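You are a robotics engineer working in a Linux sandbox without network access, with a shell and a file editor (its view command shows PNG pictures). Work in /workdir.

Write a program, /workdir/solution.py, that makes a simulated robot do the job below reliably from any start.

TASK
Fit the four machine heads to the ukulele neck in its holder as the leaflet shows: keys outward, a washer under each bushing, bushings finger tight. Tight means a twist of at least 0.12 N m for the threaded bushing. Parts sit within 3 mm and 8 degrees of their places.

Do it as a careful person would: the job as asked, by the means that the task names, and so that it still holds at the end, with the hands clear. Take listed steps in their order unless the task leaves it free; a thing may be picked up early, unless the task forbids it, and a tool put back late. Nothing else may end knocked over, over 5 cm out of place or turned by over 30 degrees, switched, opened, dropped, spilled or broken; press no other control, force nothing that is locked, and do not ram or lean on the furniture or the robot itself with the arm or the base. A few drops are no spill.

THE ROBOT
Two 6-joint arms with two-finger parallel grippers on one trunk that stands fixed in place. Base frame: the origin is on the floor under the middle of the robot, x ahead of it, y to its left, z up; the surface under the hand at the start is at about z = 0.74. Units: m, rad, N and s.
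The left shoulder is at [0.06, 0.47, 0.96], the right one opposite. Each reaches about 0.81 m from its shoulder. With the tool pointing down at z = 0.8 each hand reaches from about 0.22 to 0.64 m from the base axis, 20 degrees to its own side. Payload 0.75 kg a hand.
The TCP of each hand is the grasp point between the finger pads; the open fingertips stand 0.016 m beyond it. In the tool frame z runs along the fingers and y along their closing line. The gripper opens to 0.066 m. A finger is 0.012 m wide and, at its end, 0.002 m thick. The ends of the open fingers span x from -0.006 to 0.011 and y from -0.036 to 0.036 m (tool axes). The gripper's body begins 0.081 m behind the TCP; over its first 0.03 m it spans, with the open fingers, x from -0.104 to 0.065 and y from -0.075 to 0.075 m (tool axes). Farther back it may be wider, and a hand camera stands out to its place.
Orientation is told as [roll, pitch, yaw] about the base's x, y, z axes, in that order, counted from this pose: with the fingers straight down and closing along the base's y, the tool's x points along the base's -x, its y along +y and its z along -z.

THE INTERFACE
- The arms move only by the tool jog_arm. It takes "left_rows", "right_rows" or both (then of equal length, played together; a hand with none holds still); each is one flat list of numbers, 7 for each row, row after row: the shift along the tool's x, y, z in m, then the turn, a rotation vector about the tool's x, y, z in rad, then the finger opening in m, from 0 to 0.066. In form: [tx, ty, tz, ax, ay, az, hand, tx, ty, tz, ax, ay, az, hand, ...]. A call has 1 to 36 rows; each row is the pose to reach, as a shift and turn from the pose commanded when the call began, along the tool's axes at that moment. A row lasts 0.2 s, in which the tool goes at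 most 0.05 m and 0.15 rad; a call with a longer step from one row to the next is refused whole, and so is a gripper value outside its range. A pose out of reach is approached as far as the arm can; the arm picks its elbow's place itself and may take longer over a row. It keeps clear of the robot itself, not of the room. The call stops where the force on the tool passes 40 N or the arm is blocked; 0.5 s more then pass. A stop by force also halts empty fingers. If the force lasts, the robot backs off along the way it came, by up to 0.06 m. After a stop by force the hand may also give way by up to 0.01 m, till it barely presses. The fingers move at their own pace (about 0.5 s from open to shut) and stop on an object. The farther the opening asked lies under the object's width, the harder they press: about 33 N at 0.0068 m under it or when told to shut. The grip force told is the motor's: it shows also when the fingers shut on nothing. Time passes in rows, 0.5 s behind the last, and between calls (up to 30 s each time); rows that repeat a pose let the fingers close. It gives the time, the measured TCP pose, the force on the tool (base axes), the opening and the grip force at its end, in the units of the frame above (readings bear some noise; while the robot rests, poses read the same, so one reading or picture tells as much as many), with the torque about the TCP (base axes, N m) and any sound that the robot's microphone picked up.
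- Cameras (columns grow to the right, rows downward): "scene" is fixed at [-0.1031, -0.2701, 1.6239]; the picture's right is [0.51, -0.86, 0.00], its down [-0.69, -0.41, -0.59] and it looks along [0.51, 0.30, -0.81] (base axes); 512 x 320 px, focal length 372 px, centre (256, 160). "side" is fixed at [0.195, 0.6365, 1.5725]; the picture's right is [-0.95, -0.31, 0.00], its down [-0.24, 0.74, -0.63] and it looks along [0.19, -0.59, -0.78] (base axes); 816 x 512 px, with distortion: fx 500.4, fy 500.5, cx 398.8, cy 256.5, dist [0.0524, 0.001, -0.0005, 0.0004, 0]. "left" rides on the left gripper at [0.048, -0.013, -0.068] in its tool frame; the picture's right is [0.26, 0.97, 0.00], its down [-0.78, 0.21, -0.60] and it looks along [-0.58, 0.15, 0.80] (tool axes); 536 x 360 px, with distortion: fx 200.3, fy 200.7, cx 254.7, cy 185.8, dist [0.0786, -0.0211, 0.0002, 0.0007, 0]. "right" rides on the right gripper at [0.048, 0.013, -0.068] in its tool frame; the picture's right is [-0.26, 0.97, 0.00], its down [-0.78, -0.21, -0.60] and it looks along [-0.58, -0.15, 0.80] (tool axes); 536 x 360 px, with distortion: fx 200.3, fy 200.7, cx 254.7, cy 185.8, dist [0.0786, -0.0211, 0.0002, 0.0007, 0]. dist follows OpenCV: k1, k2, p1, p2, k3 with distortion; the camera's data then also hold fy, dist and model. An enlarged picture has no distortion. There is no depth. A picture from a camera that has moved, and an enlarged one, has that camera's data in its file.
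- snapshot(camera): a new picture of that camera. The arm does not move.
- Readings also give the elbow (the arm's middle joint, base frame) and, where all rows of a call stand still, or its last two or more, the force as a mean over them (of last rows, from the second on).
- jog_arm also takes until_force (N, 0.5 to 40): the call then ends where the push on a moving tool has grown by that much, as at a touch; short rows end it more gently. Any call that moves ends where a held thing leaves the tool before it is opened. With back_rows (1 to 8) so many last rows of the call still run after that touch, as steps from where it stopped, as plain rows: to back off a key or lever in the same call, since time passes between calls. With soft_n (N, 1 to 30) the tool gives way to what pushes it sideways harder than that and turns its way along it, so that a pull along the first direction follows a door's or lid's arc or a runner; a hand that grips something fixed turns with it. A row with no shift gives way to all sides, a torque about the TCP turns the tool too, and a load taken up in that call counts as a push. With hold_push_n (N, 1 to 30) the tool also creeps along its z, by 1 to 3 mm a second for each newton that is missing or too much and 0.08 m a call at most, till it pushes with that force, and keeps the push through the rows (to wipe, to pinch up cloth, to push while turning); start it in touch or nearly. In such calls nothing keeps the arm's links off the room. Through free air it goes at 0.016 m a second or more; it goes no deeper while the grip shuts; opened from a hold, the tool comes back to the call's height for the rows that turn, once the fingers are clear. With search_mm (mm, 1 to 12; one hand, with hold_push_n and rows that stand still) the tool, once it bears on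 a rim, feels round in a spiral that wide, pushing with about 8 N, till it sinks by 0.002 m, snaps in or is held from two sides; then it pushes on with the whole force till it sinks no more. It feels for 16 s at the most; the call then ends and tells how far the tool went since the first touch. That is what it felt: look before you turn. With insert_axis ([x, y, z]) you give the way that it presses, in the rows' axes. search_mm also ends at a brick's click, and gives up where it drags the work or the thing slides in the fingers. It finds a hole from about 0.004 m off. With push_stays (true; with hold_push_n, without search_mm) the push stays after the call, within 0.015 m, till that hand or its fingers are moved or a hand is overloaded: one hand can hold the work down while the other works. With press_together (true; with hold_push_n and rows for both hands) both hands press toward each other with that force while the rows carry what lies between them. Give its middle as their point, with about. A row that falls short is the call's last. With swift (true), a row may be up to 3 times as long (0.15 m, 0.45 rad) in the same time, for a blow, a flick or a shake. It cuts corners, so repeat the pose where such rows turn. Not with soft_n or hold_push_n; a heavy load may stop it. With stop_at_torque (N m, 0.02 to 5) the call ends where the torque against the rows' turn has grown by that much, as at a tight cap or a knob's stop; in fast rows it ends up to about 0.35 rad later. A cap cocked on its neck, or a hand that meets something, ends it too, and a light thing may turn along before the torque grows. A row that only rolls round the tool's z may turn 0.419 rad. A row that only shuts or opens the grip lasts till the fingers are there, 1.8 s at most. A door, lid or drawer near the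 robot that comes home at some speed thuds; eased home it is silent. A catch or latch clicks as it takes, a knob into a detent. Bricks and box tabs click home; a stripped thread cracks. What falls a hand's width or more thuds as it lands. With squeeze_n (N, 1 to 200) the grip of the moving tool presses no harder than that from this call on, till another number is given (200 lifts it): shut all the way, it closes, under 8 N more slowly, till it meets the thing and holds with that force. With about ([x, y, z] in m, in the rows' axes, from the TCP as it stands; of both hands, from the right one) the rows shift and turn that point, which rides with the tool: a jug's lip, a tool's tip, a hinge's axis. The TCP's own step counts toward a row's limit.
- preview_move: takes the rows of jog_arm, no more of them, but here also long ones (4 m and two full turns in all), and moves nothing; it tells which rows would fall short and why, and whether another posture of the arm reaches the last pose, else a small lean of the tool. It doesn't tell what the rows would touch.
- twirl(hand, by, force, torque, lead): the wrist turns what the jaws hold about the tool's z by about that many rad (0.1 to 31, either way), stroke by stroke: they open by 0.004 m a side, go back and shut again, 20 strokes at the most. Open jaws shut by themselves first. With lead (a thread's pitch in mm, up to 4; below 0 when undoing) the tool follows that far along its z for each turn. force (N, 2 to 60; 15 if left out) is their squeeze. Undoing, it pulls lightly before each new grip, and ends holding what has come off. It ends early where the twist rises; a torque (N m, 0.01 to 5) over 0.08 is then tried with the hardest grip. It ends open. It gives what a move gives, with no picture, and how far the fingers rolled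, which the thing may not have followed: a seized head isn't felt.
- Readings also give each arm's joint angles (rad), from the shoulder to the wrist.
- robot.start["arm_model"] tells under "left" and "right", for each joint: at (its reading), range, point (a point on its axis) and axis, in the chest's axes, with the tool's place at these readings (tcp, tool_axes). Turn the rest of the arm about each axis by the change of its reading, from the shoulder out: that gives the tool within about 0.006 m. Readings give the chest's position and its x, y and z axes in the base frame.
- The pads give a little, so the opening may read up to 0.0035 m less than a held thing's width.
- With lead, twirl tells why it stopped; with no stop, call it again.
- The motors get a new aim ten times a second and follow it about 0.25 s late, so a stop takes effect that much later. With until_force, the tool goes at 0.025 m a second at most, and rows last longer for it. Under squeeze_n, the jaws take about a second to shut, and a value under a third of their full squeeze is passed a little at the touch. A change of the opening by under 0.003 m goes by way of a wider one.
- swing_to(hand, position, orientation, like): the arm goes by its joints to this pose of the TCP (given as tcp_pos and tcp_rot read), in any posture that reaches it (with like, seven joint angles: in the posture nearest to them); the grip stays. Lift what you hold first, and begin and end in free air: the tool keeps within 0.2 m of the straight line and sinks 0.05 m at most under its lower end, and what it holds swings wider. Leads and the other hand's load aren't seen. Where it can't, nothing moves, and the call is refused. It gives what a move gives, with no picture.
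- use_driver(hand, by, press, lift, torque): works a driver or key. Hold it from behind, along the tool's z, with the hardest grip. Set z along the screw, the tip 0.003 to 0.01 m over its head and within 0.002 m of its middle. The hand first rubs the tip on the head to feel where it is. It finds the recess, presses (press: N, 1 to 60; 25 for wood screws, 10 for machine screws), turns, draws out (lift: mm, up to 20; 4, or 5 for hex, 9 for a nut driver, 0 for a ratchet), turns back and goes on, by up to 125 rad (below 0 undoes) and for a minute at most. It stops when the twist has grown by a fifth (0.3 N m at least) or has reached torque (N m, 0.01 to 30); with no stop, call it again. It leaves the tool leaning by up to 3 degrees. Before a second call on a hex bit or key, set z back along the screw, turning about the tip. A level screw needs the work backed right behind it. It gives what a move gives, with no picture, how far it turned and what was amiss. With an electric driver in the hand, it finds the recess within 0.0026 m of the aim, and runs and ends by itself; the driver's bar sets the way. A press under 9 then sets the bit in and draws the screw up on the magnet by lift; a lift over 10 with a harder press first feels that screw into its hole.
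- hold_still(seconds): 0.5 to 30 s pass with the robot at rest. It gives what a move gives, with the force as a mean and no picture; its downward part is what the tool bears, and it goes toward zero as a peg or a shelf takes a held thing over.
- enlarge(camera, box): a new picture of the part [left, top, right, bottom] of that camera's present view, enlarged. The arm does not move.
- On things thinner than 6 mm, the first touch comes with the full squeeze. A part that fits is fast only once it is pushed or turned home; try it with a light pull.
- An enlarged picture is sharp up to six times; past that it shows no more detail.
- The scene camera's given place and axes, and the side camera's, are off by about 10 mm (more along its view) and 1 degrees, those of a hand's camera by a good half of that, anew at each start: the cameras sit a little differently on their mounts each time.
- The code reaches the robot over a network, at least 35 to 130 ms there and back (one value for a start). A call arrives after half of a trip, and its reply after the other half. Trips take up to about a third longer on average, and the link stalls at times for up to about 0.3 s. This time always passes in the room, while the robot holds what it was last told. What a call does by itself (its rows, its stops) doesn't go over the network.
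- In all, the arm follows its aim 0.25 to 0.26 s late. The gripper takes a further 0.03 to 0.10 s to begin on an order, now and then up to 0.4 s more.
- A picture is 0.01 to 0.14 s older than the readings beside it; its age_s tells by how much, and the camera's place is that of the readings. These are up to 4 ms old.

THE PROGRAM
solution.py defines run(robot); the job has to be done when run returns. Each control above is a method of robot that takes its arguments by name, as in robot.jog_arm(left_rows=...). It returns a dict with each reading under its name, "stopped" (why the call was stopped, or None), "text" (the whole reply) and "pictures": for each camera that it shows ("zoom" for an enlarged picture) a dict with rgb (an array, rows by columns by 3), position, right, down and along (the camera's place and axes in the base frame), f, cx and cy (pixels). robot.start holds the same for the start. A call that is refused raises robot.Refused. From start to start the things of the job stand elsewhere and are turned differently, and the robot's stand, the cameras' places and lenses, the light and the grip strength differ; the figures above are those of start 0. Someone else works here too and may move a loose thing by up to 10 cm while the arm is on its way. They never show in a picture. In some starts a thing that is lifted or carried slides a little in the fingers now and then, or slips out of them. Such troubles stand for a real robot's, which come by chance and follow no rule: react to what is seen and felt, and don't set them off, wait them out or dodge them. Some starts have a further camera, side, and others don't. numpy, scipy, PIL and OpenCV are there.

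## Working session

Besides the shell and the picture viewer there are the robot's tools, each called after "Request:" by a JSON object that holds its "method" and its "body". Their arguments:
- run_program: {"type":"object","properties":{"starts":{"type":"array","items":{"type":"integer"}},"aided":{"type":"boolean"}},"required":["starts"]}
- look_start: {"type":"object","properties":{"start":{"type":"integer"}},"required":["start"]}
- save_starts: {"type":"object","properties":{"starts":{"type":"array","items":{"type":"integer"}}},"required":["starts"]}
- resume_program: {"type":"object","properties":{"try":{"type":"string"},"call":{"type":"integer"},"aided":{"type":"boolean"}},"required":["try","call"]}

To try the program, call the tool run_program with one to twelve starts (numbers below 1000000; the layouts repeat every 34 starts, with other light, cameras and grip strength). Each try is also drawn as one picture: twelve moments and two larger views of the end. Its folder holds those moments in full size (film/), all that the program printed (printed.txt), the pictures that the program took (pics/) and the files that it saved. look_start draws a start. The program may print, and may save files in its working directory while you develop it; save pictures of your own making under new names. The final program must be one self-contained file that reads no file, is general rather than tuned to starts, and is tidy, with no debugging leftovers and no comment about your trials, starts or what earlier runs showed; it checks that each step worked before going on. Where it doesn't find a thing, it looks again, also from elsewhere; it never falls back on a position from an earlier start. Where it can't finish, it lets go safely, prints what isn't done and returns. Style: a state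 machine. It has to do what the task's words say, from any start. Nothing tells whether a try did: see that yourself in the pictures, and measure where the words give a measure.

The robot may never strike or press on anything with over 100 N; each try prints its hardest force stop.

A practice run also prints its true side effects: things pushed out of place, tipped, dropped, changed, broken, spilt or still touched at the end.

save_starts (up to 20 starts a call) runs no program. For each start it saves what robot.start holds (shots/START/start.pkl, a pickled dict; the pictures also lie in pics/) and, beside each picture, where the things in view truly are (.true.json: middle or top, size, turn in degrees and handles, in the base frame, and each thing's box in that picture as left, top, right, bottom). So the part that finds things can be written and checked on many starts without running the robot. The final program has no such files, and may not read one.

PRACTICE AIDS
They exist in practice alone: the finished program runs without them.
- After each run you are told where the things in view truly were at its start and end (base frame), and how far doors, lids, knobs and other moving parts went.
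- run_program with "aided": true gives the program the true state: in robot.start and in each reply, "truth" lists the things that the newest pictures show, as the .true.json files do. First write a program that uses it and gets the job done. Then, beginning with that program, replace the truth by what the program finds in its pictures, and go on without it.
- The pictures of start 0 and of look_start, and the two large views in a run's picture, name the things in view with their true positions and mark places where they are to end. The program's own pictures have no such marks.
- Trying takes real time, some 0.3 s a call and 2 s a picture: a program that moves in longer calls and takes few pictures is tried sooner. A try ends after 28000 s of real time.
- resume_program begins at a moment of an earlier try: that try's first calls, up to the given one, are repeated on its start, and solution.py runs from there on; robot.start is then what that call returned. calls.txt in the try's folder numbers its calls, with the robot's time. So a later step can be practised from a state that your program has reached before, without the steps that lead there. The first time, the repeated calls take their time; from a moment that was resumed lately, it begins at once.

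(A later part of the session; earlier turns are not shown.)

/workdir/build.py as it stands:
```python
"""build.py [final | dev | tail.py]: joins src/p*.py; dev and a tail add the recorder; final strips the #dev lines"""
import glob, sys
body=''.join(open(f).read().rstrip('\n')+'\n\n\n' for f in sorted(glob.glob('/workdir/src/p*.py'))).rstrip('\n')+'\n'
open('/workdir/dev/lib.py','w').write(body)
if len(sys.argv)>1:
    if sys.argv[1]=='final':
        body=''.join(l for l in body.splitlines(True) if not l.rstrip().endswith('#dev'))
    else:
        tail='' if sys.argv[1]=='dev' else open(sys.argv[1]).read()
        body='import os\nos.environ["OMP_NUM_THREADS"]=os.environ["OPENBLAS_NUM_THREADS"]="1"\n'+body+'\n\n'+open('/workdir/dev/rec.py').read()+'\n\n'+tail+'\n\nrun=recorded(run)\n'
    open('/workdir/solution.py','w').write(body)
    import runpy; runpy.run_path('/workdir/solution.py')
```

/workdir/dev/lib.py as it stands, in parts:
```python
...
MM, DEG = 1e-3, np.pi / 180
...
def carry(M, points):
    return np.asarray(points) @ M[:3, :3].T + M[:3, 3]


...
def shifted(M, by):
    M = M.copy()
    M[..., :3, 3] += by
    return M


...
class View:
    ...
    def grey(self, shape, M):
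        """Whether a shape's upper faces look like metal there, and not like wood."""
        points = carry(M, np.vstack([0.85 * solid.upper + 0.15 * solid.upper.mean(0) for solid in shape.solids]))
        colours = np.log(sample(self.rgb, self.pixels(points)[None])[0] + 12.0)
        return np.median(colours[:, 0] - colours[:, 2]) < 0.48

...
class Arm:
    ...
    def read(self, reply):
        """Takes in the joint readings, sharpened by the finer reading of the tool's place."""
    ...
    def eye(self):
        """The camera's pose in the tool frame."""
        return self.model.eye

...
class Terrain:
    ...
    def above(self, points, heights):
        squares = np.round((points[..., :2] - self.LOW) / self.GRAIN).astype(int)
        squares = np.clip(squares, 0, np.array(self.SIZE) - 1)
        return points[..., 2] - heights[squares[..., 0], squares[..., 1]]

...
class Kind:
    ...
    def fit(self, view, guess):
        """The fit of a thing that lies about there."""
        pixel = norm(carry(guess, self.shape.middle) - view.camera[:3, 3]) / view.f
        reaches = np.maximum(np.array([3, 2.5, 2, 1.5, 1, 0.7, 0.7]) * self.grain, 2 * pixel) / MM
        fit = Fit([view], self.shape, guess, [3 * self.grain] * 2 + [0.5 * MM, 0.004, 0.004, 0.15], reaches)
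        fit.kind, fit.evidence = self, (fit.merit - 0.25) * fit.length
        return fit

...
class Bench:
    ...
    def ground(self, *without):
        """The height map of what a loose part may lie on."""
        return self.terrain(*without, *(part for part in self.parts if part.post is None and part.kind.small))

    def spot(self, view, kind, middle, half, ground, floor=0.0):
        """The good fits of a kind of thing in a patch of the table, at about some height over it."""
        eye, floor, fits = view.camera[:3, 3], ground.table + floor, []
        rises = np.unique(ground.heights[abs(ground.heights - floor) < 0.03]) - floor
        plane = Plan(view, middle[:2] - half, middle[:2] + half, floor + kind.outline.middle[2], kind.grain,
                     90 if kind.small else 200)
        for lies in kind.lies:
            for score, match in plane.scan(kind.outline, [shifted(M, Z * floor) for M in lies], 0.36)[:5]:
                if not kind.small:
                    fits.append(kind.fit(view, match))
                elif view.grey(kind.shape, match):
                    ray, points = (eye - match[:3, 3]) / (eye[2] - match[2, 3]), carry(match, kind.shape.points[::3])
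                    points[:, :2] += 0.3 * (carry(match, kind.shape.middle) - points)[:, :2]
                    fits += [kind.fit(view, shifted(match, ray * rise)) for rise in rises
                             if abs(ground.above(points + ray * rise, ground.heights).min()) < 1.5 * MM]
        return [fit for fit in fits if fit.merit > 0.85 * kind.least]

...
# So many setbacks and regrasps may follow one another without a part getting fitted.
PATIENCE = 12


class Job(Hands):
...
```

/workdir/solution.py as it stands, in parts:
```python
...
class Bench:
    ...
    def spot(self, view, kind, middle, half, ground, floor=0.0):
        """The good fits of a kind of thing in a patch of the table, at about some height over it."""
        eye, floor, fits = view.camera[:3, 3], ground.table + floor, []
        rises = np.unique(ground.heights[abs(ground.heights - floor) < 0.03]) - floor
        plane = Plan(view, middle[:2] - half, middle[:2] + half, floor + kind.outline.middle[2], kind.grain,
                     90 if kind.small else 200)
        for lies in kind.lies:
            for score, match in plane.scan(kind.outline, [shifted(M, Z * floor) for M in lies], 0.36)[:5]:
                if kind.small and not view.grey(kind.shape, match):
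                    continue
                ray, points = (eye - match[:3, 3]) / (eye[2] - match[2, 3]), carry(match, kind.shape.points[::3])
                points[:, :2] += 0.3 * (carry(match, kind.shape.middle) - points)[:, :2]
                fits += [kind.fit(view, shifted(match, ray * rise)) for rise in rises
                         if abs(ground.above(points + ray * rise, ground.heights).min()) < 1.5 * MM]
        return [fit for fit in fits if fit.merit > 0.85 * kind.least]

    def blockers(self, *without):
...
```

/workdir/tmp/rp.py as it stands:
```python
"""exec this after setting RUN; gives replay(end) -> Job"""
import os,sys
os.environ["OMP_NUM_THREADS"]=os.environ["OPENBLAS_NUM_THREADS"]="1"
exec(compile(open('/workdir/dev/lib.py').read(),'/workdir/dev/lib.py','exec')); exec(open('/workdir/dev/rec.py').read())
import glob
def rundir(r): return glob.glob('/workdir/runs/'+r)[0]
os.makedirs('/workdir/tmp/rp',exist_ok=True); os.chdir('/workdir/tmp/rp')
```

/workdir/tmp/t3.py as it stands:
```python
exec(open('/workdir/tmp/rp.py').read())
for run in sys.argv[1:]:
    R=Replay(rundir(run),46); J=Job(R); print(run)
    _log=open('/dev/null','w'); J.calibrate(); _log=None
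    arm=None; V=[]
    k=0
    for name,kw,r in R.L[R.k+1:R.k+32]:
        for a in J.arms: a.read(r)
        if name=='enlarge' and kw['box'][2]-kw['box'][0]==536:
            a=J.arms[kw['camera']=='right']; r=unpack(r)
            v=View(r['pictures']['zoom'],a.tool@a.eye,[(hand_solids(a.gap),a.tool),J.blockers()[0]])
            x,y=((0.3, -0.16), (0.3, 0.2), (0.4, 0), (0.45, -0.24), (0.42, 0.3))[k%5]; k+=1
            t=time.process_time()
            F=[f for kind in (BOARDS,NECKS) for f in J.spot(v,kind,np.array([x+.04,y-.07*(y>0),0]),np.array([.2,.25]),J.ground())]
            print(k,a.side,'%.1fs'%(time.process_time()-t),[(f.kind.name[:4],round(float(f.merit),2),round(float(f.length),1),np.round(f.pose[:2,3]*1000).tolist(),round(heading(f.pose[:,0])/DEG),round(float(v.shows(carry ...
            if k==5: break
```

```bash
cd /workdir && sed -i "s/for a in J.arms: a.read(r)/[a.read(r) for a in J.arms if a.side+'_tcp_rot' in r]/" tmp/t3.py && python3 tmp/t3.py 031_start0 031_start2 031_start6 031_start11 031_start3 031_start16
```

```text
031_start0
1 right 1.6s [('wash', 0.67, 1.2, [287.0, -201.0], -90, 1.0), ('neck', 0.91, 1.1, [296.0, 13.0], -89, 1.0)]
2 left 1.4s [('neck', 0.88, 2.4, [295.0, 14.0], -89, 0.7)]
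3 right 1.4s [('wash', 0.39, 1.1, [510.0, 21.0], -180, 0.79), ('neck', 0.9, 1.1, [296.0, 14.0], -89, 0.46)]
4 right 1.1s []
5 left 1.2s []
031_start2
1 right 1.5s [('wash', 0.63, 1.3, [264.0, -210.0], -93, 1.0), ('wash', 0.63, 1.3, [264.0, -210.0], -93, 1.0), ('neck', 0.9, 0.9, [300.0, 31.0], -80, 1.0)]
2 left 1.4s [('neck', 0.61, 2.4, [300.0, 34.0], -80, 0.86)]
3 right 1.4s [('neck', 0.92, 0.7, [301.0, 32.0], -80, 0.5)]
4 right 1.2s []
5 left 1.1s []
031_start6
1 right 1.5s [('wash', 0.53, 1.1, [275.0, -181.0], -97, 0.82), ('neck', 0.85, 1.2, [272.0, 26.0], -91, 1.0)]
2 left 1.4s [('neck', 0.86, 2.7, [274.0, 27.0], -91, 1.0)]
3 right 1.2s []
4 right 1.2s []
5 left 1.0s []
031_start11
1 right 1.4s [('wash', 0.55, 1.2, [262.0, -221.0], -90, 0.92), ('neck', 0.69, 0.7, [240.0, -19.0], -101, 0.53), ('neck', 0.83, 0.7, [237.0, -16.0], -102, 0.52)]
2 left 1.4s [('wash', 0.42, 1.2, [326.0, 269.0], -101, 1.0), ('neck', 0.95, 2.5, [238.0, -17.0], -101, 0.83), ('neck', 0.95, 2.5, [238.0, -17.0], -101, 0.83)]
3 right 1.1s []
4 right 1.1s [('wash', 0.42, 0.7, [629.0, -382.0], 180, 0.69)]
5 left 1.1s []
031_start3
1 right 1.3s [('wash', 0.58, 1.2, [289.0, -156.0], -91, 1.0)]
2 left 1.4s [('neck', 0.93, 2.6, [289.0, 113.0], -84, 0.94)]
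3 right 1.2s []
4 right 1.0s []
5 left 0.9s []
031_start16
1 right 1.4s [('wash', 0.4, 1.2, [344.0, -245.0], 91, 0.96), ('neck', 0.76, 0.5, [355.0, -49.0], -86, 0.65)]
2 left 1.2s []
3 right 1.3s [('wash', 0.46, 0.8, [347.0, -245.0], 91, 0.56), ('neck', 0.93, 1.9, [357.0, -48.0], -87, 1.0), ('neck', 0.93, 1.9, [357.0, -48.0], -87, 1.0)]
4 right 1.1s [('neck', 0.88, 0.4, [356.0, -49.0], -87, 0.48)]
5 left 1.1s []
```

```bash
cd /workdir && cat > tmp/ed.py <<'E'
def sub(f,a,b):
    import glob
    f=glob.glob('/workdir/src/'+f+'*')[0] if not f.endswith('.py') else '/workdir/src/'+f
    s=open(f).read(); assert s.count(a)==1,(f,a,s.count(a)); open(f,'w').write(s.replace(a,b))
E
python3 - <<'E'
exec(open('tmp/ed.py').read())
sub('p7',"""                if not kind.small:
                    fits.append(kind.fit(view, match))
                elif view.grey(kind.shape, match):
                    ray, points = (eye - match[:3, 3]) / (eye[2] - match[2, 3]), carry(match, kind.shape.points[::3])
                    points[:, :2] += 0.3 * (carry(match, kind.shape.middle) - points)[:, :2]
                    fits += [kind.fit(view, shifted(match, ray * rise)) for rise in rises
                             if abs(ground.above(points + ray * rise, ground.heights).min()) < 1.5 * MM]
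""","""                if kind.small and not view.grey(kind.shape, match):
                    continue
                ray, points = (eye - match[:3, 3]) / (eye[2] - match[2, 3]), carry(match, kind.shape.points[::3])
                points[:, :2] += 0.3 * (carry(match, kind.shape.middle) - points)[:, :2]
                points[:, 2] -= points[:, 2].min() - floor
                fits += [kind.fit(view, shifted(match, ray * rise)) for rise in rises
                         if abs(ground.above(points + ray * rise, ground.heights).min()) < 1.5 * MM]
""")
sub('p7',"abs(ground.heights - floor) < 0.03]) - floor","abs(ground.heights - floor) < 0.03]) - floor if kind.small else [0]")
sub('p8',"PATIENCE = 12\n","PATIENCE = 12\nPATIENCE = 4  #dev\n")
E
python3 build.py dev && python3 tmp/t3.py 031_start0 031_start16 | cut -c1-200
```

```text
031_start0
1 right 1.6s [('wash', 0.67, 1.2, [287.0, -201.0], -90, 1.0), ('neck', 0.91, 1.1, [296.0, 13.0], -89, 1.0)]
2 left 1.4s [('neck', 0.88, 2.4, [295.0, 14.0], -89, 0.7)]
3 right 1.1s [('neck', 0.9, 1.1, [296.0, 14.0], -89, 0.46)]
4 right 1.1s []
5 left 1.0s []
031_start16
1 right 1.3s [('wash', 0.4, 1.2, [344.0, -245.0], 91, 0.96), ('neck', 0.76, 0.5, [355.0, -49.0], -86, 0.65)]
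2 left 1.3s []
3 right 1.2s [('wash', 0.46, 0.8, [347.0, -245.0], 91, 0.56), ('neck', 0.93, 1.9, [357.0, -48.0], -87, 1.0), ('neck', 0.93, 1.9, [357.0, -48.0], -87, 1.0)]
4 right 1.1s [('neck', 0.88, 0.4, [356.0, -49.0], -87, 0.48)]
5 left 1.1s []
```

Request:
{"method": "run_program", "body": {"starts": [0,6,11]}}

```text
start 0: the program ran to its end; ended at 2183 s after 1194 calls; force stops 0; side effects: none; picture: runs/032_start0/film.png
truly, at the start (base frame, m): machine head middle [0.552, -0.104, 0.765], turned -102.0 degrees; machine head middle [0.383, 0.256, 0.765], turned 158.0 degrees; machine head middle [0.485, -0.185, 0.765], turned -84.0 degrees; machine head middle [0.467, -0.115, 0.765], turned -118.0 degrees; bass ukulele neck middle [0.294, 0.169, 0.754], turned -89.0 degrees; washer middle [0.265, -0.133, 0.759], turned -90.0 degrees; washer middle [0.265, -0.178, 0.759], turned -90.0 degrees; washer middle [0.265, -0.223, 0.759], turned -90.0 degrees; washer middle [0.265, -0.268, 0.759], turned -90.0 degrees; threaded bushing middle [0.534, -0.233, 0.747], turned 40.0 degrees; threaded bushing middle [0.553, -0.181, 0.747], turned 40.0 degrees; threaded bushing middle [0.208, -0.115, 0.747], turned -159.0 degrees; threaded bushing middle [0.382, -0.086, 0.747], turned -115.0 degrees; washer board middle [0.29, -0.2, 0.749], turned -90.0 degrees
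truly, at the end (base frame, m): machine head middle [0.495, -0.007, 0.783], turned -92.0 degrees; machine head middle [0.495, 0.046, 0.783], turned -92.0 degrees; machine head middle [0.415, -0.007, 0.783], turned 88.0 degrees; machine head middle [0.415, 0.048, 0.783], turned 88.0 degrees; bass ukulele neck middle [0.455, 0.175, 0.788], turned -90.0 degrees; washer middle [0.478, -0.007, 0.789], turned 169.0 degrees; washer middle [0.478, 0.047, 0.789], turned 160.0 degrees; washer middle [0.432, 0.047, 0.789], turned -177.0 degrees; washer middle [0.432, -0.007, 0.789], turned -34.0 degrees; threaded bushing middle [0.432, -0.007, 0.789], turned 57.0 degrees; threaded bushing middle [0.478, 0.047, 0.789], turned 54.0 degrees; threaded bushing middle [0.432, 0.047, 0.789], turned 48.0 degrees; threaded bushing middle [0.478, -0.007, 0.789], turned -121.0 degrees; control knob middle [0.28, 0.5, 0.758], turned -90.0 degrees; control knob middle [0.35, 0.5, 0.758], turned -90.0 degrees; switch tip middle [0.28, 0.57, 0.759], turned -90.0 degrees
Done: all parts are fitted and the bushings are tight.

start 6: the program ran to its end; ended at 2825 s after 1502 calls; force stops 0; side effects: none; picture: runs/032_start6/film.png
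truly, at the start (base frame, m): machine head middle [0.635, -0.206, 0.765], turned -104.0 degrees; machine head middle [0.376, -0.279, 0.765], turned 11.0 degrees; machine head middle [0.42, -0.115, 0.765], turned -50.0 degrees; machine head middle [0.514, -0.139, 0.765], turned -112.0 degrees; bass ukulele neck middle [0.274, 0.182, 0.754], turned -91.0 degrees; washer middle [0.258, -0.112, 0.759], turned -96.0 degrees; washer middle [0.253, -0.157, 0.759], turned -96.0 degrees; washer middle [0.249, -0.202, 0.759], turned -96.0 degrees; washer middle [0.244, -0.246, 0.759], turned -96.0 degrees; threaded bushing middle [0.656, -0.268, 0.747], turned 124.0 degrees; threaded bushing middle [0.356, 0.134, 0.747], turned -52.0 degrees; threaded bushing middle [0.474, -0.198, 0.747], turned 57.0 degrees; threaded bushing middle [0.565, -0.215, 0.747], turned 18.0 degrees; washer board middle [0.276, -0.182, 0.749], turned -96.0 degrees; leaflet middle [0.7, 0.081, 0.873], turned -101.0 degrees
truly, at the end (base frame, m): machine head middle [0.495, 0.046, 0.783], turned -92.0 degrees; machine head middle [0.415, -0.006, 0.783], turned 88.0 degrees; machine head middle [0.415, 0.047, 0.783], turned 90.0 degrees; machine head middle [0.495, -0.007, 0.783], turned -91.0 degrees; bass ukulele neck middle [0.455, 0.175, 0.788], turned -90.0 degrees; washer middle [0.478, -0.007, 0.789], turned 108.0 degrees; washer middle [0.478, 0.047, 0.789], turned 129.0 degrees; washer middle [0.432, -0.007, 0.789], turned 98.0 degrees; washer middle [0.433, 0.047, 0.789], turned 175.0 degrees; threaded bushing middle [0.432, -0.007, 0.789], turned 80.0 degrees; threaded bushing middle [0.478, 0.047, 0.789], turned -43.0 degrees; threaded bushing middle [0.559, -0.169, 0.748], turned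 86.0 degrees; threaded bushing middle [0.478, -0.007, 0.789], turned -65.0 degrees; control knob middle [0.28, 0.5, 0.758], turned -90.0 degrees; control knob middle [0.35, 0.5, 0.758], turned -90.0 degrees; switch tip middle [0.28, 0.57, 0.759], turned -90.0 degrees
Place: the neck catches on the heads.
Pick: the bushing is no longer there.
Pick: the bushing is no longer there.
Choose: no bushing was found.
Choose: no bushing was found.
Choose: no bushing can be taken to its place.
Choose: no bushing can be taken to its place.
Not done - bushing: 1 not fitted.

start 11: the program ran to its end; ended at 2348 s after 1278 calls; force stops 0; side effects: none; picture: runs/032_start11/film.png
truly, at the start (base frame, m): machine head middle [0.417, -0.267, 0.765], turned -20.0 degrees; machine head middle [0.49, -0.139, 0.765], turned 98.0 degrees; machine head middle [0.407, -0.166, 0.765], turned -107.0 degrees; machine head middle [0.636, -0.236, 0.765], turned -57.0 degrees; bass ukulele neck middle [0.269, 0.135, 0.754], turned -101.0 degrees; washer middle [0.238, -0.154, 0.759], turned -90.0 degrees; washer middle [0.238, -0.199, 0.759], turned -90.0 degrees; washer middle [0.238, -0.244, 0.759], turned -90.0 degrees; washer middle [0.239, -0.289, 0.759], turned -90.0 degrees; threaded bushing middle [0.385, 0.245, 0.747], turned -122.0 degrees; threaded bushing middle [0.414, -0.093, 0.747], turned -102.0 degrees; threaded bushing middle [0.539, -0.082, 0.747], turned -55.0 degrees; threaded bushing middle [0.351, -0.226, 0.747], turned -152.0 degrees; washer board middle [0.263, -0.221, 0.749], turned -90.0 degrees; leaflet middle [0.718, 0.147, 0.873], turned -89.0 degrees
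truly, at the end (base frame, m): machine head middle [0.415, 0.048, 0.783], turned 88.0 degrees; machine head middle [0.415, -0.007, 0.783], turned 89.0 degrees; machine head middle [0.495, -0.007, 0.783], turned -91.0 degrees; machine head middle [0.495, 0.047, 0.783], turned -91.0 degrees; bass ukulele neck middle [0.455, 0.175, 0.788], turned -90.0 degrees; washer middle [0.477, -0.007, 0.789], turned 167.0 degrees; washer middle [0.478, 0.047, 0.789], turned 149.0 degrees; washer middle [0.432, -0.007, 0.789], turned 139.0 degrees; washer middle [0.432, 0.047, 0.789], turned 162.0 degrees; threaded bushing middle [0.478, 0.047, 0.789], turned 136.0 degrees; threaded bushing middle [0.432, 0.047, 0.789], turned -124.0 degrees; threaded bushing middle [0.478, -0.007, 0.789], turned -60.0 degrees; threaded bushing middle [0.432, -0.007, 0.789], turned 176.0 degrees; control knob middle [0.28, 0.5, 0.758], turned -90.0 degrees; control knob middle [0.35, 0.5, 0.758], turned -90.0 degrees; switch tip middle [0.28, 0.57, 0.759], turned -90.0 degrees
Place: the neck catches on the heads.
Done: all parts are fitted and the bushings are tight.
```

View /workdir/runs/032_start0/film.png

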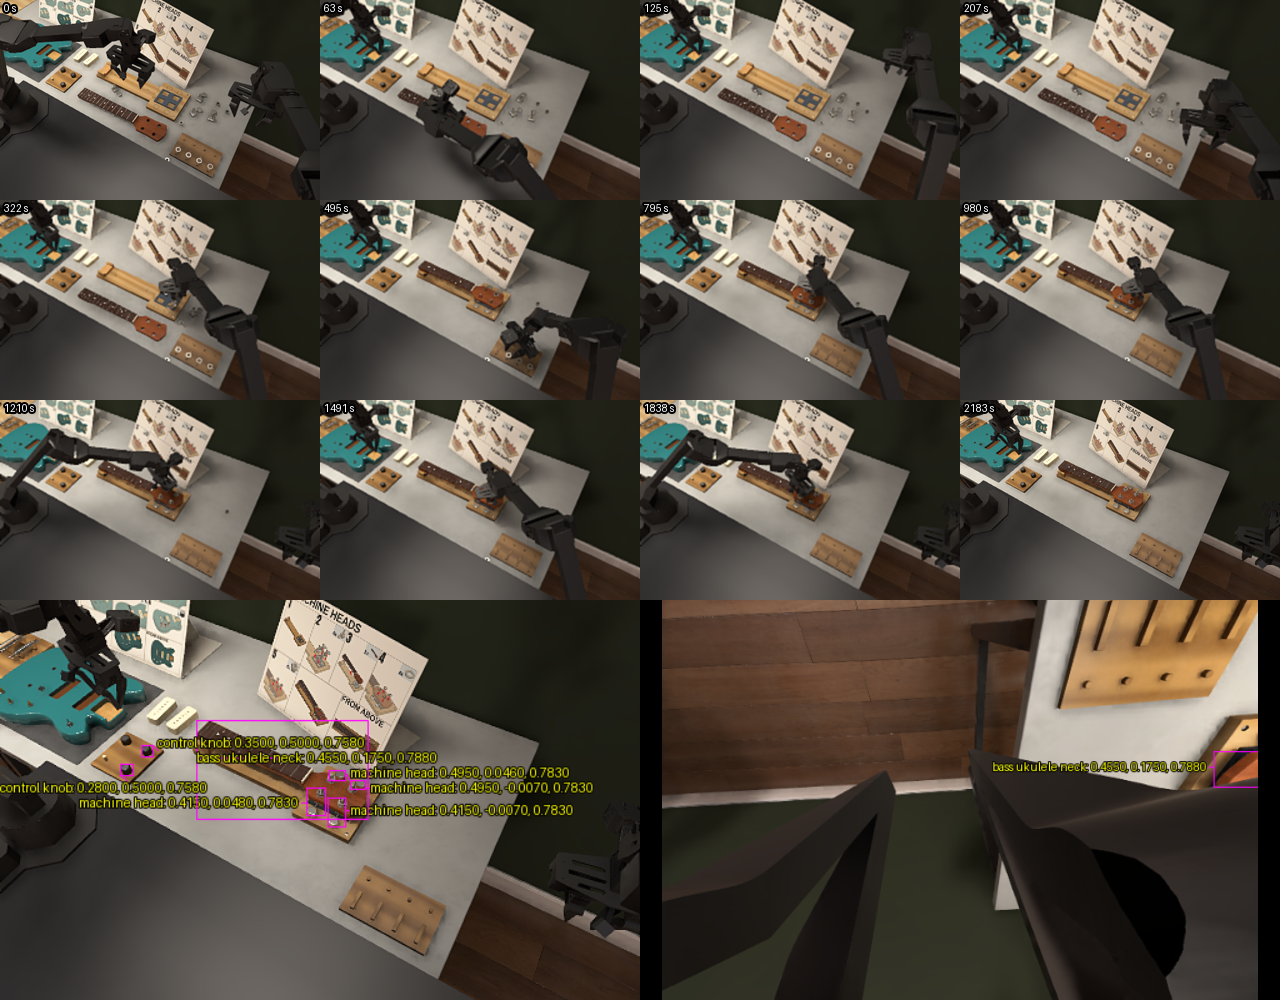

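```bash
cd /workdir; tail -qn1 runs/032*/log.txt; grep -v -E "hover|stroke|STATE| q 0" runs/032_start0/log.txt | sed -n 4,135p | cut -c1-190
```

```text
[1194] end; real 2585 cpu 97
[1278] end; real 2733 cpu 109
[1502] end; real 3112 cpu 481
[37] fingers 0.64 1.46 [-0.02 -0.05 -0.51]
[37] chi [array([1.8, 4.4, 4.1, 2. , 3. , 0.8, 1.2, 4.5, 0.5]), array([4.7, 2.1, 2.3, 1.2, 1.8, 1.5, 2.1, 0.3])] [453.22  18.76 740.05] mm [  0.     0.   -90.37] deg [617.34 188.15 739.48] m
[40] candidate neck merit 0.90 lean 0
[41] examine neck merit 0.92 len 1116 lean 0 [293.77 167.27 752.16] [-0.14 -0.01 -0.25] mm [ 0.05 -0.05 -0.  ] deg 
[41] candidate washer board merit 0.66 lean 0
[42] examine washer board merit 0.84 len 1221 lean 0 [ 287.57 -200.91  748.5 ] [-0.04  0.08 -0.64] mm [ 0.11 -0.22  0.07] deg 
[44] tile [ 0.39 -0.08  0.74] right 430 107 928
[44] candidate machine head merit 0.72 lean 0
[45] examine machine head merit 0.62 len 369 lean 0 [ 464.25 -116.33  765.24] [-0.04 -0.63  0.08] mm [-0.17 -0.07 -0.24] deg 
[45] candidate machine head merit 0.51 lean 0
[46] examine machine head merit 0.53 len 361 lean 0 [ 481.7  -186.32  765.16] [-0.09 -0.42 -0.  ] mm [-0.05  0.16  0.69] deg 
[46] candidate bushing merit 0.62 lean 180
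[47] examine bushing merit 0.81 len 162 lean 0 [380.72 -87.74 746.78] [-0.96 -1.33 13.5 ] mm [-179.99    0.99   -0.04] deg [(180, 0.33), (0, 0.81)]
[49] tile [ 0.25 -0.18  0.74] right 448 92 821
[49] candidate washer merit 1.00 lean 0
[50] examine washer merit 0.80 len 163 lean 0 [ 261.62 -223.68  757.34] [0.24 0.38 0.2 ] mm [-0.04  0.01 -0.25] deg 
[50] candidate washer merit 1.00 lean 0
[51] examine washer merit 0.96 len 162 lean 0 [ 261.93 -178.44  757.37] [0.27 0.42 1.28] mm [-0.   -0.   -0.01] deg 
[51] candidate washer merit 1.00 lean 0
[52] examine washer merit 1.00 len 156 lean 0 [ 262.41 -133.24  758.87] [ 0.11  0.08 -0.16] mm [ 0.    0.01 -0.2 ] deg 
[52] candidate washer merit 0.94 lean 0
[53] examine washer merit 0.77 len 163 lean 0 [ 261.38 -268.64  757.89] [0.26 0.58 0.11] mm [-0.06  0.01 -0.1 ] deg 
[53] candidate bushing merit 0.66 lean 0
[54] examine bushing merit 0.85 len 145 lean 0 [ 205.65 -115.68  746.81] [ 0.19 -0.11 -0.12] mm [-0.05  0.   -0.39] deg [(0, 0.85), (0, 0.85)]
[56] tile [ 0.39 -0.3   0.74] right 445 63 729
[58] tile [ 0.53 -0.28  0.74] right 426 90 666
[58] candidate bushing merit 0.72 lean 0
[59] examine bushing merit 0.82 len 163 lean 0 [ 531.46 -235.64  746.76] [-0.1   0.03  0.2 ] mm [-0.   -0.   -0.12] deg [(0, 0.82), (0, 0.82)]
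[59] candidate bushing merit 0.63 lean 0
[60] examine bushing merit 0.84 len 159 lean 0 [ 551.11 -184.18  746.77] [-0.09  0.15  0.19] mm [-0.01  0.01  0.35] deg [(0, 0.84), (0, 0.84)]
[62] tile [ 0.47 -0.37  0.74] right 444 2 576
[62] candidate bushing merit 0.36 lean 90
[63] examine bushing merit 0.30 len 184 lean 90 [ 446.55 -499.33  748.58] [-1.05 -0.03  0.29] mm [0.02 3.51 0.03] deg [(90, 0.3)]
[65] tile [ 0.69 -0.28  0.74] right 390 90 574
[65] candidate bushing merit 0.37 lean 90
[66] examine bushing merit 0.22 len 176 lean 90 [ 642.84 -336.71  748.58] [ 0.46 -0.01 -0.92] mm [ 0.   -1.8  -0.01] deg [(90, 0.22)]
[68] tile [ 0.64 -0.1   0.74] right 381 53 484
[70] tile [0.5  0.02 0.74] right 411 85 431
[70] candidate machine head merit 0.62 lean 0
[71] examine machine head merit 0.69 len 361 lean 0 [ 550.15 -105.45  765.21] [-0.46 -0.12  0.32] mm [-0.01 -0.06 -0.18] deg 
[71] candidate bushing merit 0.39 lean 90
[72] examine bushing merit 0.21 len 178 lean 90 [481.    12.3  772.01] [ 0.57  0.02 -0.1 ] mm [-0.01 -2.1  -0.03] deg [(90, 0.21)]
[75] tile [0.35 0.15 0.74] left 410 97 346
[75] candidate machine head merit 0.54 lean 0
[76] examine machine head merit 0.65 len 402 lean 0 [381.91 255.38 765.04] [ 0.15 -0.47  0.4 ] mm [-0.13  0.03  0.9 ] deg 
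[76] candidate bushing merit 0.47 lean 90
[77] examine bushing merit 0.27 len 178 lean 90 [278.14 115.49 772.01] [-0.17  0.03 -0.21] mm [-0.03 -3.36 -0.01] deg [(90, 0.27)]
[77] candidate bushing merit 0.42 lean 90
[78] examine bushing merit 0.27 len 176 lean 90 [309.56 114.01 772.02] [-0.28  0.01  0.3 ] mm [-0.03  0.99 -0.  ] deg [(90, 0.27)]
[78] candidate bushing merit 0.39 lean 0
[79] examine bushing merit 0.16 len 159 lean 0 [273.15  43.39 760.05] [-0.08  0.6  -0.03] mm [ 0.01 -0.01 -0.87] deg [(0, 0.16)]
[81] tile [0.24 0.23 0.74] left 433 64 249
[81] candidate bushing merit 0.49 lean 90
[82] examine bushing merit 0.21 len 178 lean 90 [275.37 168.89 772.56] [ 0.36  0.01 -0.81] mm [-0.    0.48 -0.01] deg [(90, 0.21)]
[82] candidate bushing merit 0.42 lean 90
[83] examine bushing merit 0.23 len 176 lean 90 [308.99 169.95 772.02] [ 0.75  0.   -0.56] mm [-0.03  1.02  0.  ] deg [(90, 0.23)]
[83] candidate bushing merit 0.37 lean 90
[84] examine bushing merit 0.26 len 176 lean 90 [308.89 229.04 772.54] [-0.86 -0.01  0.07] mm [-0.    1.33  0.  ] deg [(90, 0.26)]
[84] candidate bushing merit 0.38 lean 90
[85] examine bushing merit 0.25 len 140 lean 90 [309.08 193.61 772.04] [ 0.86 -0.02 -0.23] mm [ 0.01 -0.44 -0.  ] deg [(90, 0.25)]
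[87] tile [0.4  0.3  0.74] left 433 24 185
[89] tile [0.55 0.23 0.74] left 425 72 161
[91] tile [0.47 0.19 0.74] left 424 2 89
[93] tile [0.61 0.12 0.74] left 391 1 87
[95] tile [0.65 0.3  0.74] left 399 3 86
[98] tile [ 0.76 -0.09  0.74] right 386 14 83
[100] tile [ 0.52 -0.14  0.74] right 418 6 69
[102] tile [0.41 0.04 0.74] right 410 1 63
[104] tile [0.24 0.   0.74] right 432 42 62
[104] candidate bushing merit 0.37 lean 180
[105] examine bushing merit 0.23 len 229 lean 180 [270.33 -12.45 760.09] [ 0.07 -0.    0.03] mm [-0.02 -0.01  5.97] deg [(180, 0.23)]
[107] tile [ 0.24 -0.36  0.74] right 430 20 20
[107] candidate bushing merit 0.46 lean 90
[108] examine bushing merit 0.30 len 178 lean 90 [ 234.92 -412.19  748.55] [-0.61  0.01  0.63] mm [-0.05 -0.36 -0.  ] deg [(90, 0.3)]
[108] STOCK [('neck', [294, 167, 752], 0), ('washer board', [288, -201, 748], 0), ('machine head', [464, -117, 765], 0), ('machine head', [482, -187, 765], 0), ('bushing', [379, -87, 747], 0
[108] PLAN machine head right post 0 cost 1.4 from [ 549.64 -105.51  765.55] lean 0 tilt 20 to [476.04  -8.39 758.05] lean 0
[111] examine machine head merit 0.71 len 412 lean 0 [ 549.64 -105.51  765.55] [-0.33 -0.05 -0.21] mm [0.05 0.02 0.98] deg 
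[113] gap 0.0086 [ 0.96 -0.    0.45] mm [-0.01  0.04 -0.09] deg
[115] inhand machine head merit 0.53 0.0086 [-0.59 -0.7   1.14] mm [-2.31  1.82 -1.45] deg
[115] PLAN machine head right post 0 cost 1.2 held to [476.04  -8.39 758.05] lean 0
[118] inhand machine head merit 0.52 0.0086 [ 0.7   0.66 -1.55] mm [ 2.52 -1.62  0.86] deg
[118] base merit 0.84 len 0.65 [ 0.33 -0.05  0.38] mm [-0.02  0.05 -0.08] deg
[123] SUNK machine head right 0 0 tilt 20 [0.08 0.47 8.5 ] [ 0.29  0.63 -0.38] in
[123] release [ 0.29  0.63 -0.38]
[126] base merit 0.80 len 0.84 [0.22 0.09 0.03] mm [0.07 0.1  0.07] deg
[126] fitted machine head 0 merit 0.49 [0.06 0.11 0.08] lean 0.1 yaw -0.1
[126] PLAN machine head left post 2 cost 1.2 from [381.71 255.3  765.43] lean 0 tilt 10 to [476.4   45.61 758.05] lean 0
[130] examine machine head merit 0.62 len 393 lean 0 [381.71 255.3  765.43] [-0.17  0.26 -0.51] mm [ 0.18 -0.1   1.6 ] deg 
[134] gap 0.0086 [0.27 0.54 0.27] mm [-0.09  0.16 -0.02] deg
[136] inhand machine head merit 0.69 0.0086 [ 0.13 -0.37 -1.48] mm [-0.36  0.79 -1.38] deg
[136] PLAN machine head left post 2 cost 0.8 held to [476.4   45.61 758.05] lean 0
[139] inhand machine head merit 0.51 0.0086 [-2.87  1.23  1.95] mm [ 0.01  3.39 -0.17] deg
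[139] base merit 0.81 len 0.69 [-0.29  0.27  0.32] mm [-0.11  0.07 -0.04] deg
[143] SUNK machine head left 2 0 tilt 13 [ 0.39 -0.4   8.43] [ 1.87 -0.3   6.03] BLOCKED
[148] SUNK machine head left 2 1 tilt 14 [0.14 0.46 9.53] [ 2.6  -3.39  6.91] BLOCKED
[152] SUNK machine head left 2 2 tilt 14 [-0.27 -0.84  8.16] [ 2.48 -4.    7.13] BLOCKED
[155] inhand machine head merit 0.55 0.0086 [1.13 0.1  1.2 ] mm [-0.81 -5.04 -1.81] deg
[155] base merit 0.80 len 0.64 [-0.04  0.12  0.35] mm [-0.14 -0.01 -0.05] deg
[166] SUNK machine head left 2 3 tilt 9 [1.07 0.65 9.5 ] [ 3.56 -1.12  8.26] BLOCKED
[171] SUNK machine head left 2 4 tilt 8 [-0.77 -0.24  8.76] [-0.03 -0.08  2.47] in
[171] release [-0.03 -0.08  2.47]
[174] base merit 0.85 len 0.81 [-0.11  0.14  0.35] mm [-0.05 -0.01  0.03] deg
[174] fitted machine head 2 merit 0.65 [-0.25  0.05 -0.22] lean 0.4 yaw 0.0
[174] PLAN machine head right post 1 cost 1.1 from [ 481.7  -186.52  765.11] lean 0 tilt 10 to [430.04  -8.09 758.05] lean 0
[178] examine machine head merit 0.59 len 387 lean 0 [ 481.7  -186.52  765.11] [-0.25 -0.13 -1.08] mm [-0.17 -0.21 -0.51] deg 
[180] gap 0.0086 [-0.45 -0.09 -0.17] mm [ 0.06 -0.12  0.04] deg
[182] inhand machine head merit 0.56 0.0086 [ 0.01  0.15 -0.6 ] mm [ 0.76 -0.9  -0.77] deg
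[182] PLAN machine head right post 1 cost 0.5 held to [430.04  -8.09 758.05] lean 0
[186] inhand machine head merit 0.53 0.0086 [0.04 0.26 0.47] mm [-0.48  0.32  0.47] deg
[186] base merit 0.76 len 0.94 [ 0.32 -0.2   0.42] mm [-0.34 -0.39 -0.07] deg
[190] SUNK machine head right 1 0 tilt 11 [-0.03  0.14  9.57] [ 0.59  0.42 -0.32] in
[190] release [ 0.59  0.42 -0.32]
[193] base merit 0.70 len 1.02 [ 0.48 -0.29  0.51] mm [-0.3  -0.25 -0.03] deg
[193] fitted machine head 1 merit 0.47 [ 0.63 -0.07 -1.64] lean 1.4 yaw 0.2
[193] PLAN machine head right post 3 cost 3.9 from [ 463.9  -116.85  765.35] lean 0 tilt 20 to [430.4   45.91 758.05] lean 0
[196] examine machine head merit 0.68 len 312 lean 0 [ 463.9  -116.85  765.35] [-0.64  0.93 -0.04] mm [ 0.1   0.04 -0.88] deg 
[202] gap 0.0086 [ 0.44 -0.48 -0.02] mm [ 0.14 -0.02  0.3 ] deg
[204] inhand machine head merit 0.54 0.0086 [-0.81  0.22 -0.6 ] mm [ 0.52  0.19 -0.88] deg
[204] PLAN machine head right post 3 cost 2.1 held to [430.4   45.91 758.05] lean 0
[208] inhand machine head merit 0.57 0.0086 [ 0.02 -0.04 -0.13] mm [0.01 0.67 0.07] deg
[208] base merit 0.78 len 0.49 [ 0.03 -0.04  0.24] mm [0.12 0.26 0.15] deg
[219] SUNK machine head right 3 0 tilt 21 [0.33 0.6  9.63] [4.1  2.88 5.57] BLOCKED
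[223] SUNK machine head right 3 1 tilt 20 [0.03 0.32 9.02] [2.04 2.28 5.4 ] BLOCKED
[230] SUNK machine head right 3 2 tilt 20 [ 0.45 -0.97  8.82] [0.75 0.12 0.13] in
[230] release [0.75 0.12 0.13]
[233] base merit 0.73 len 0.70 [0.17 0.01 0.44] mm [-0.04  0.1   0.04] deg
[233] fitted machine head 3 merit 0.53 [-0.7   0.1   0.55] lean 0.1 yaw 0.5
[237] base merit 0.87 len 0.69 [ 0.13 -0.03  0.08] mm [-0.08 -0.05 -0.13] deg
[237] fitted machine head 0 merit 0.51 [-1.02  1.5   1.01] lean 0.3 yaw -1.0
[238] base merit 0.73 len 1.00 [ 0.07 -0.1   0.05] mm [-0.06 -0.03 -0.1 ] deg
[238] fitted machine head 1 merit 0.51 [-0.09  0.36 -1.06] lean 1.5 yaw 0.5
[239] base merit 0.83 len 1.07 [-0.02 -0.19  0.15] mm [-0.15 -0.08 -0.07] deg
```

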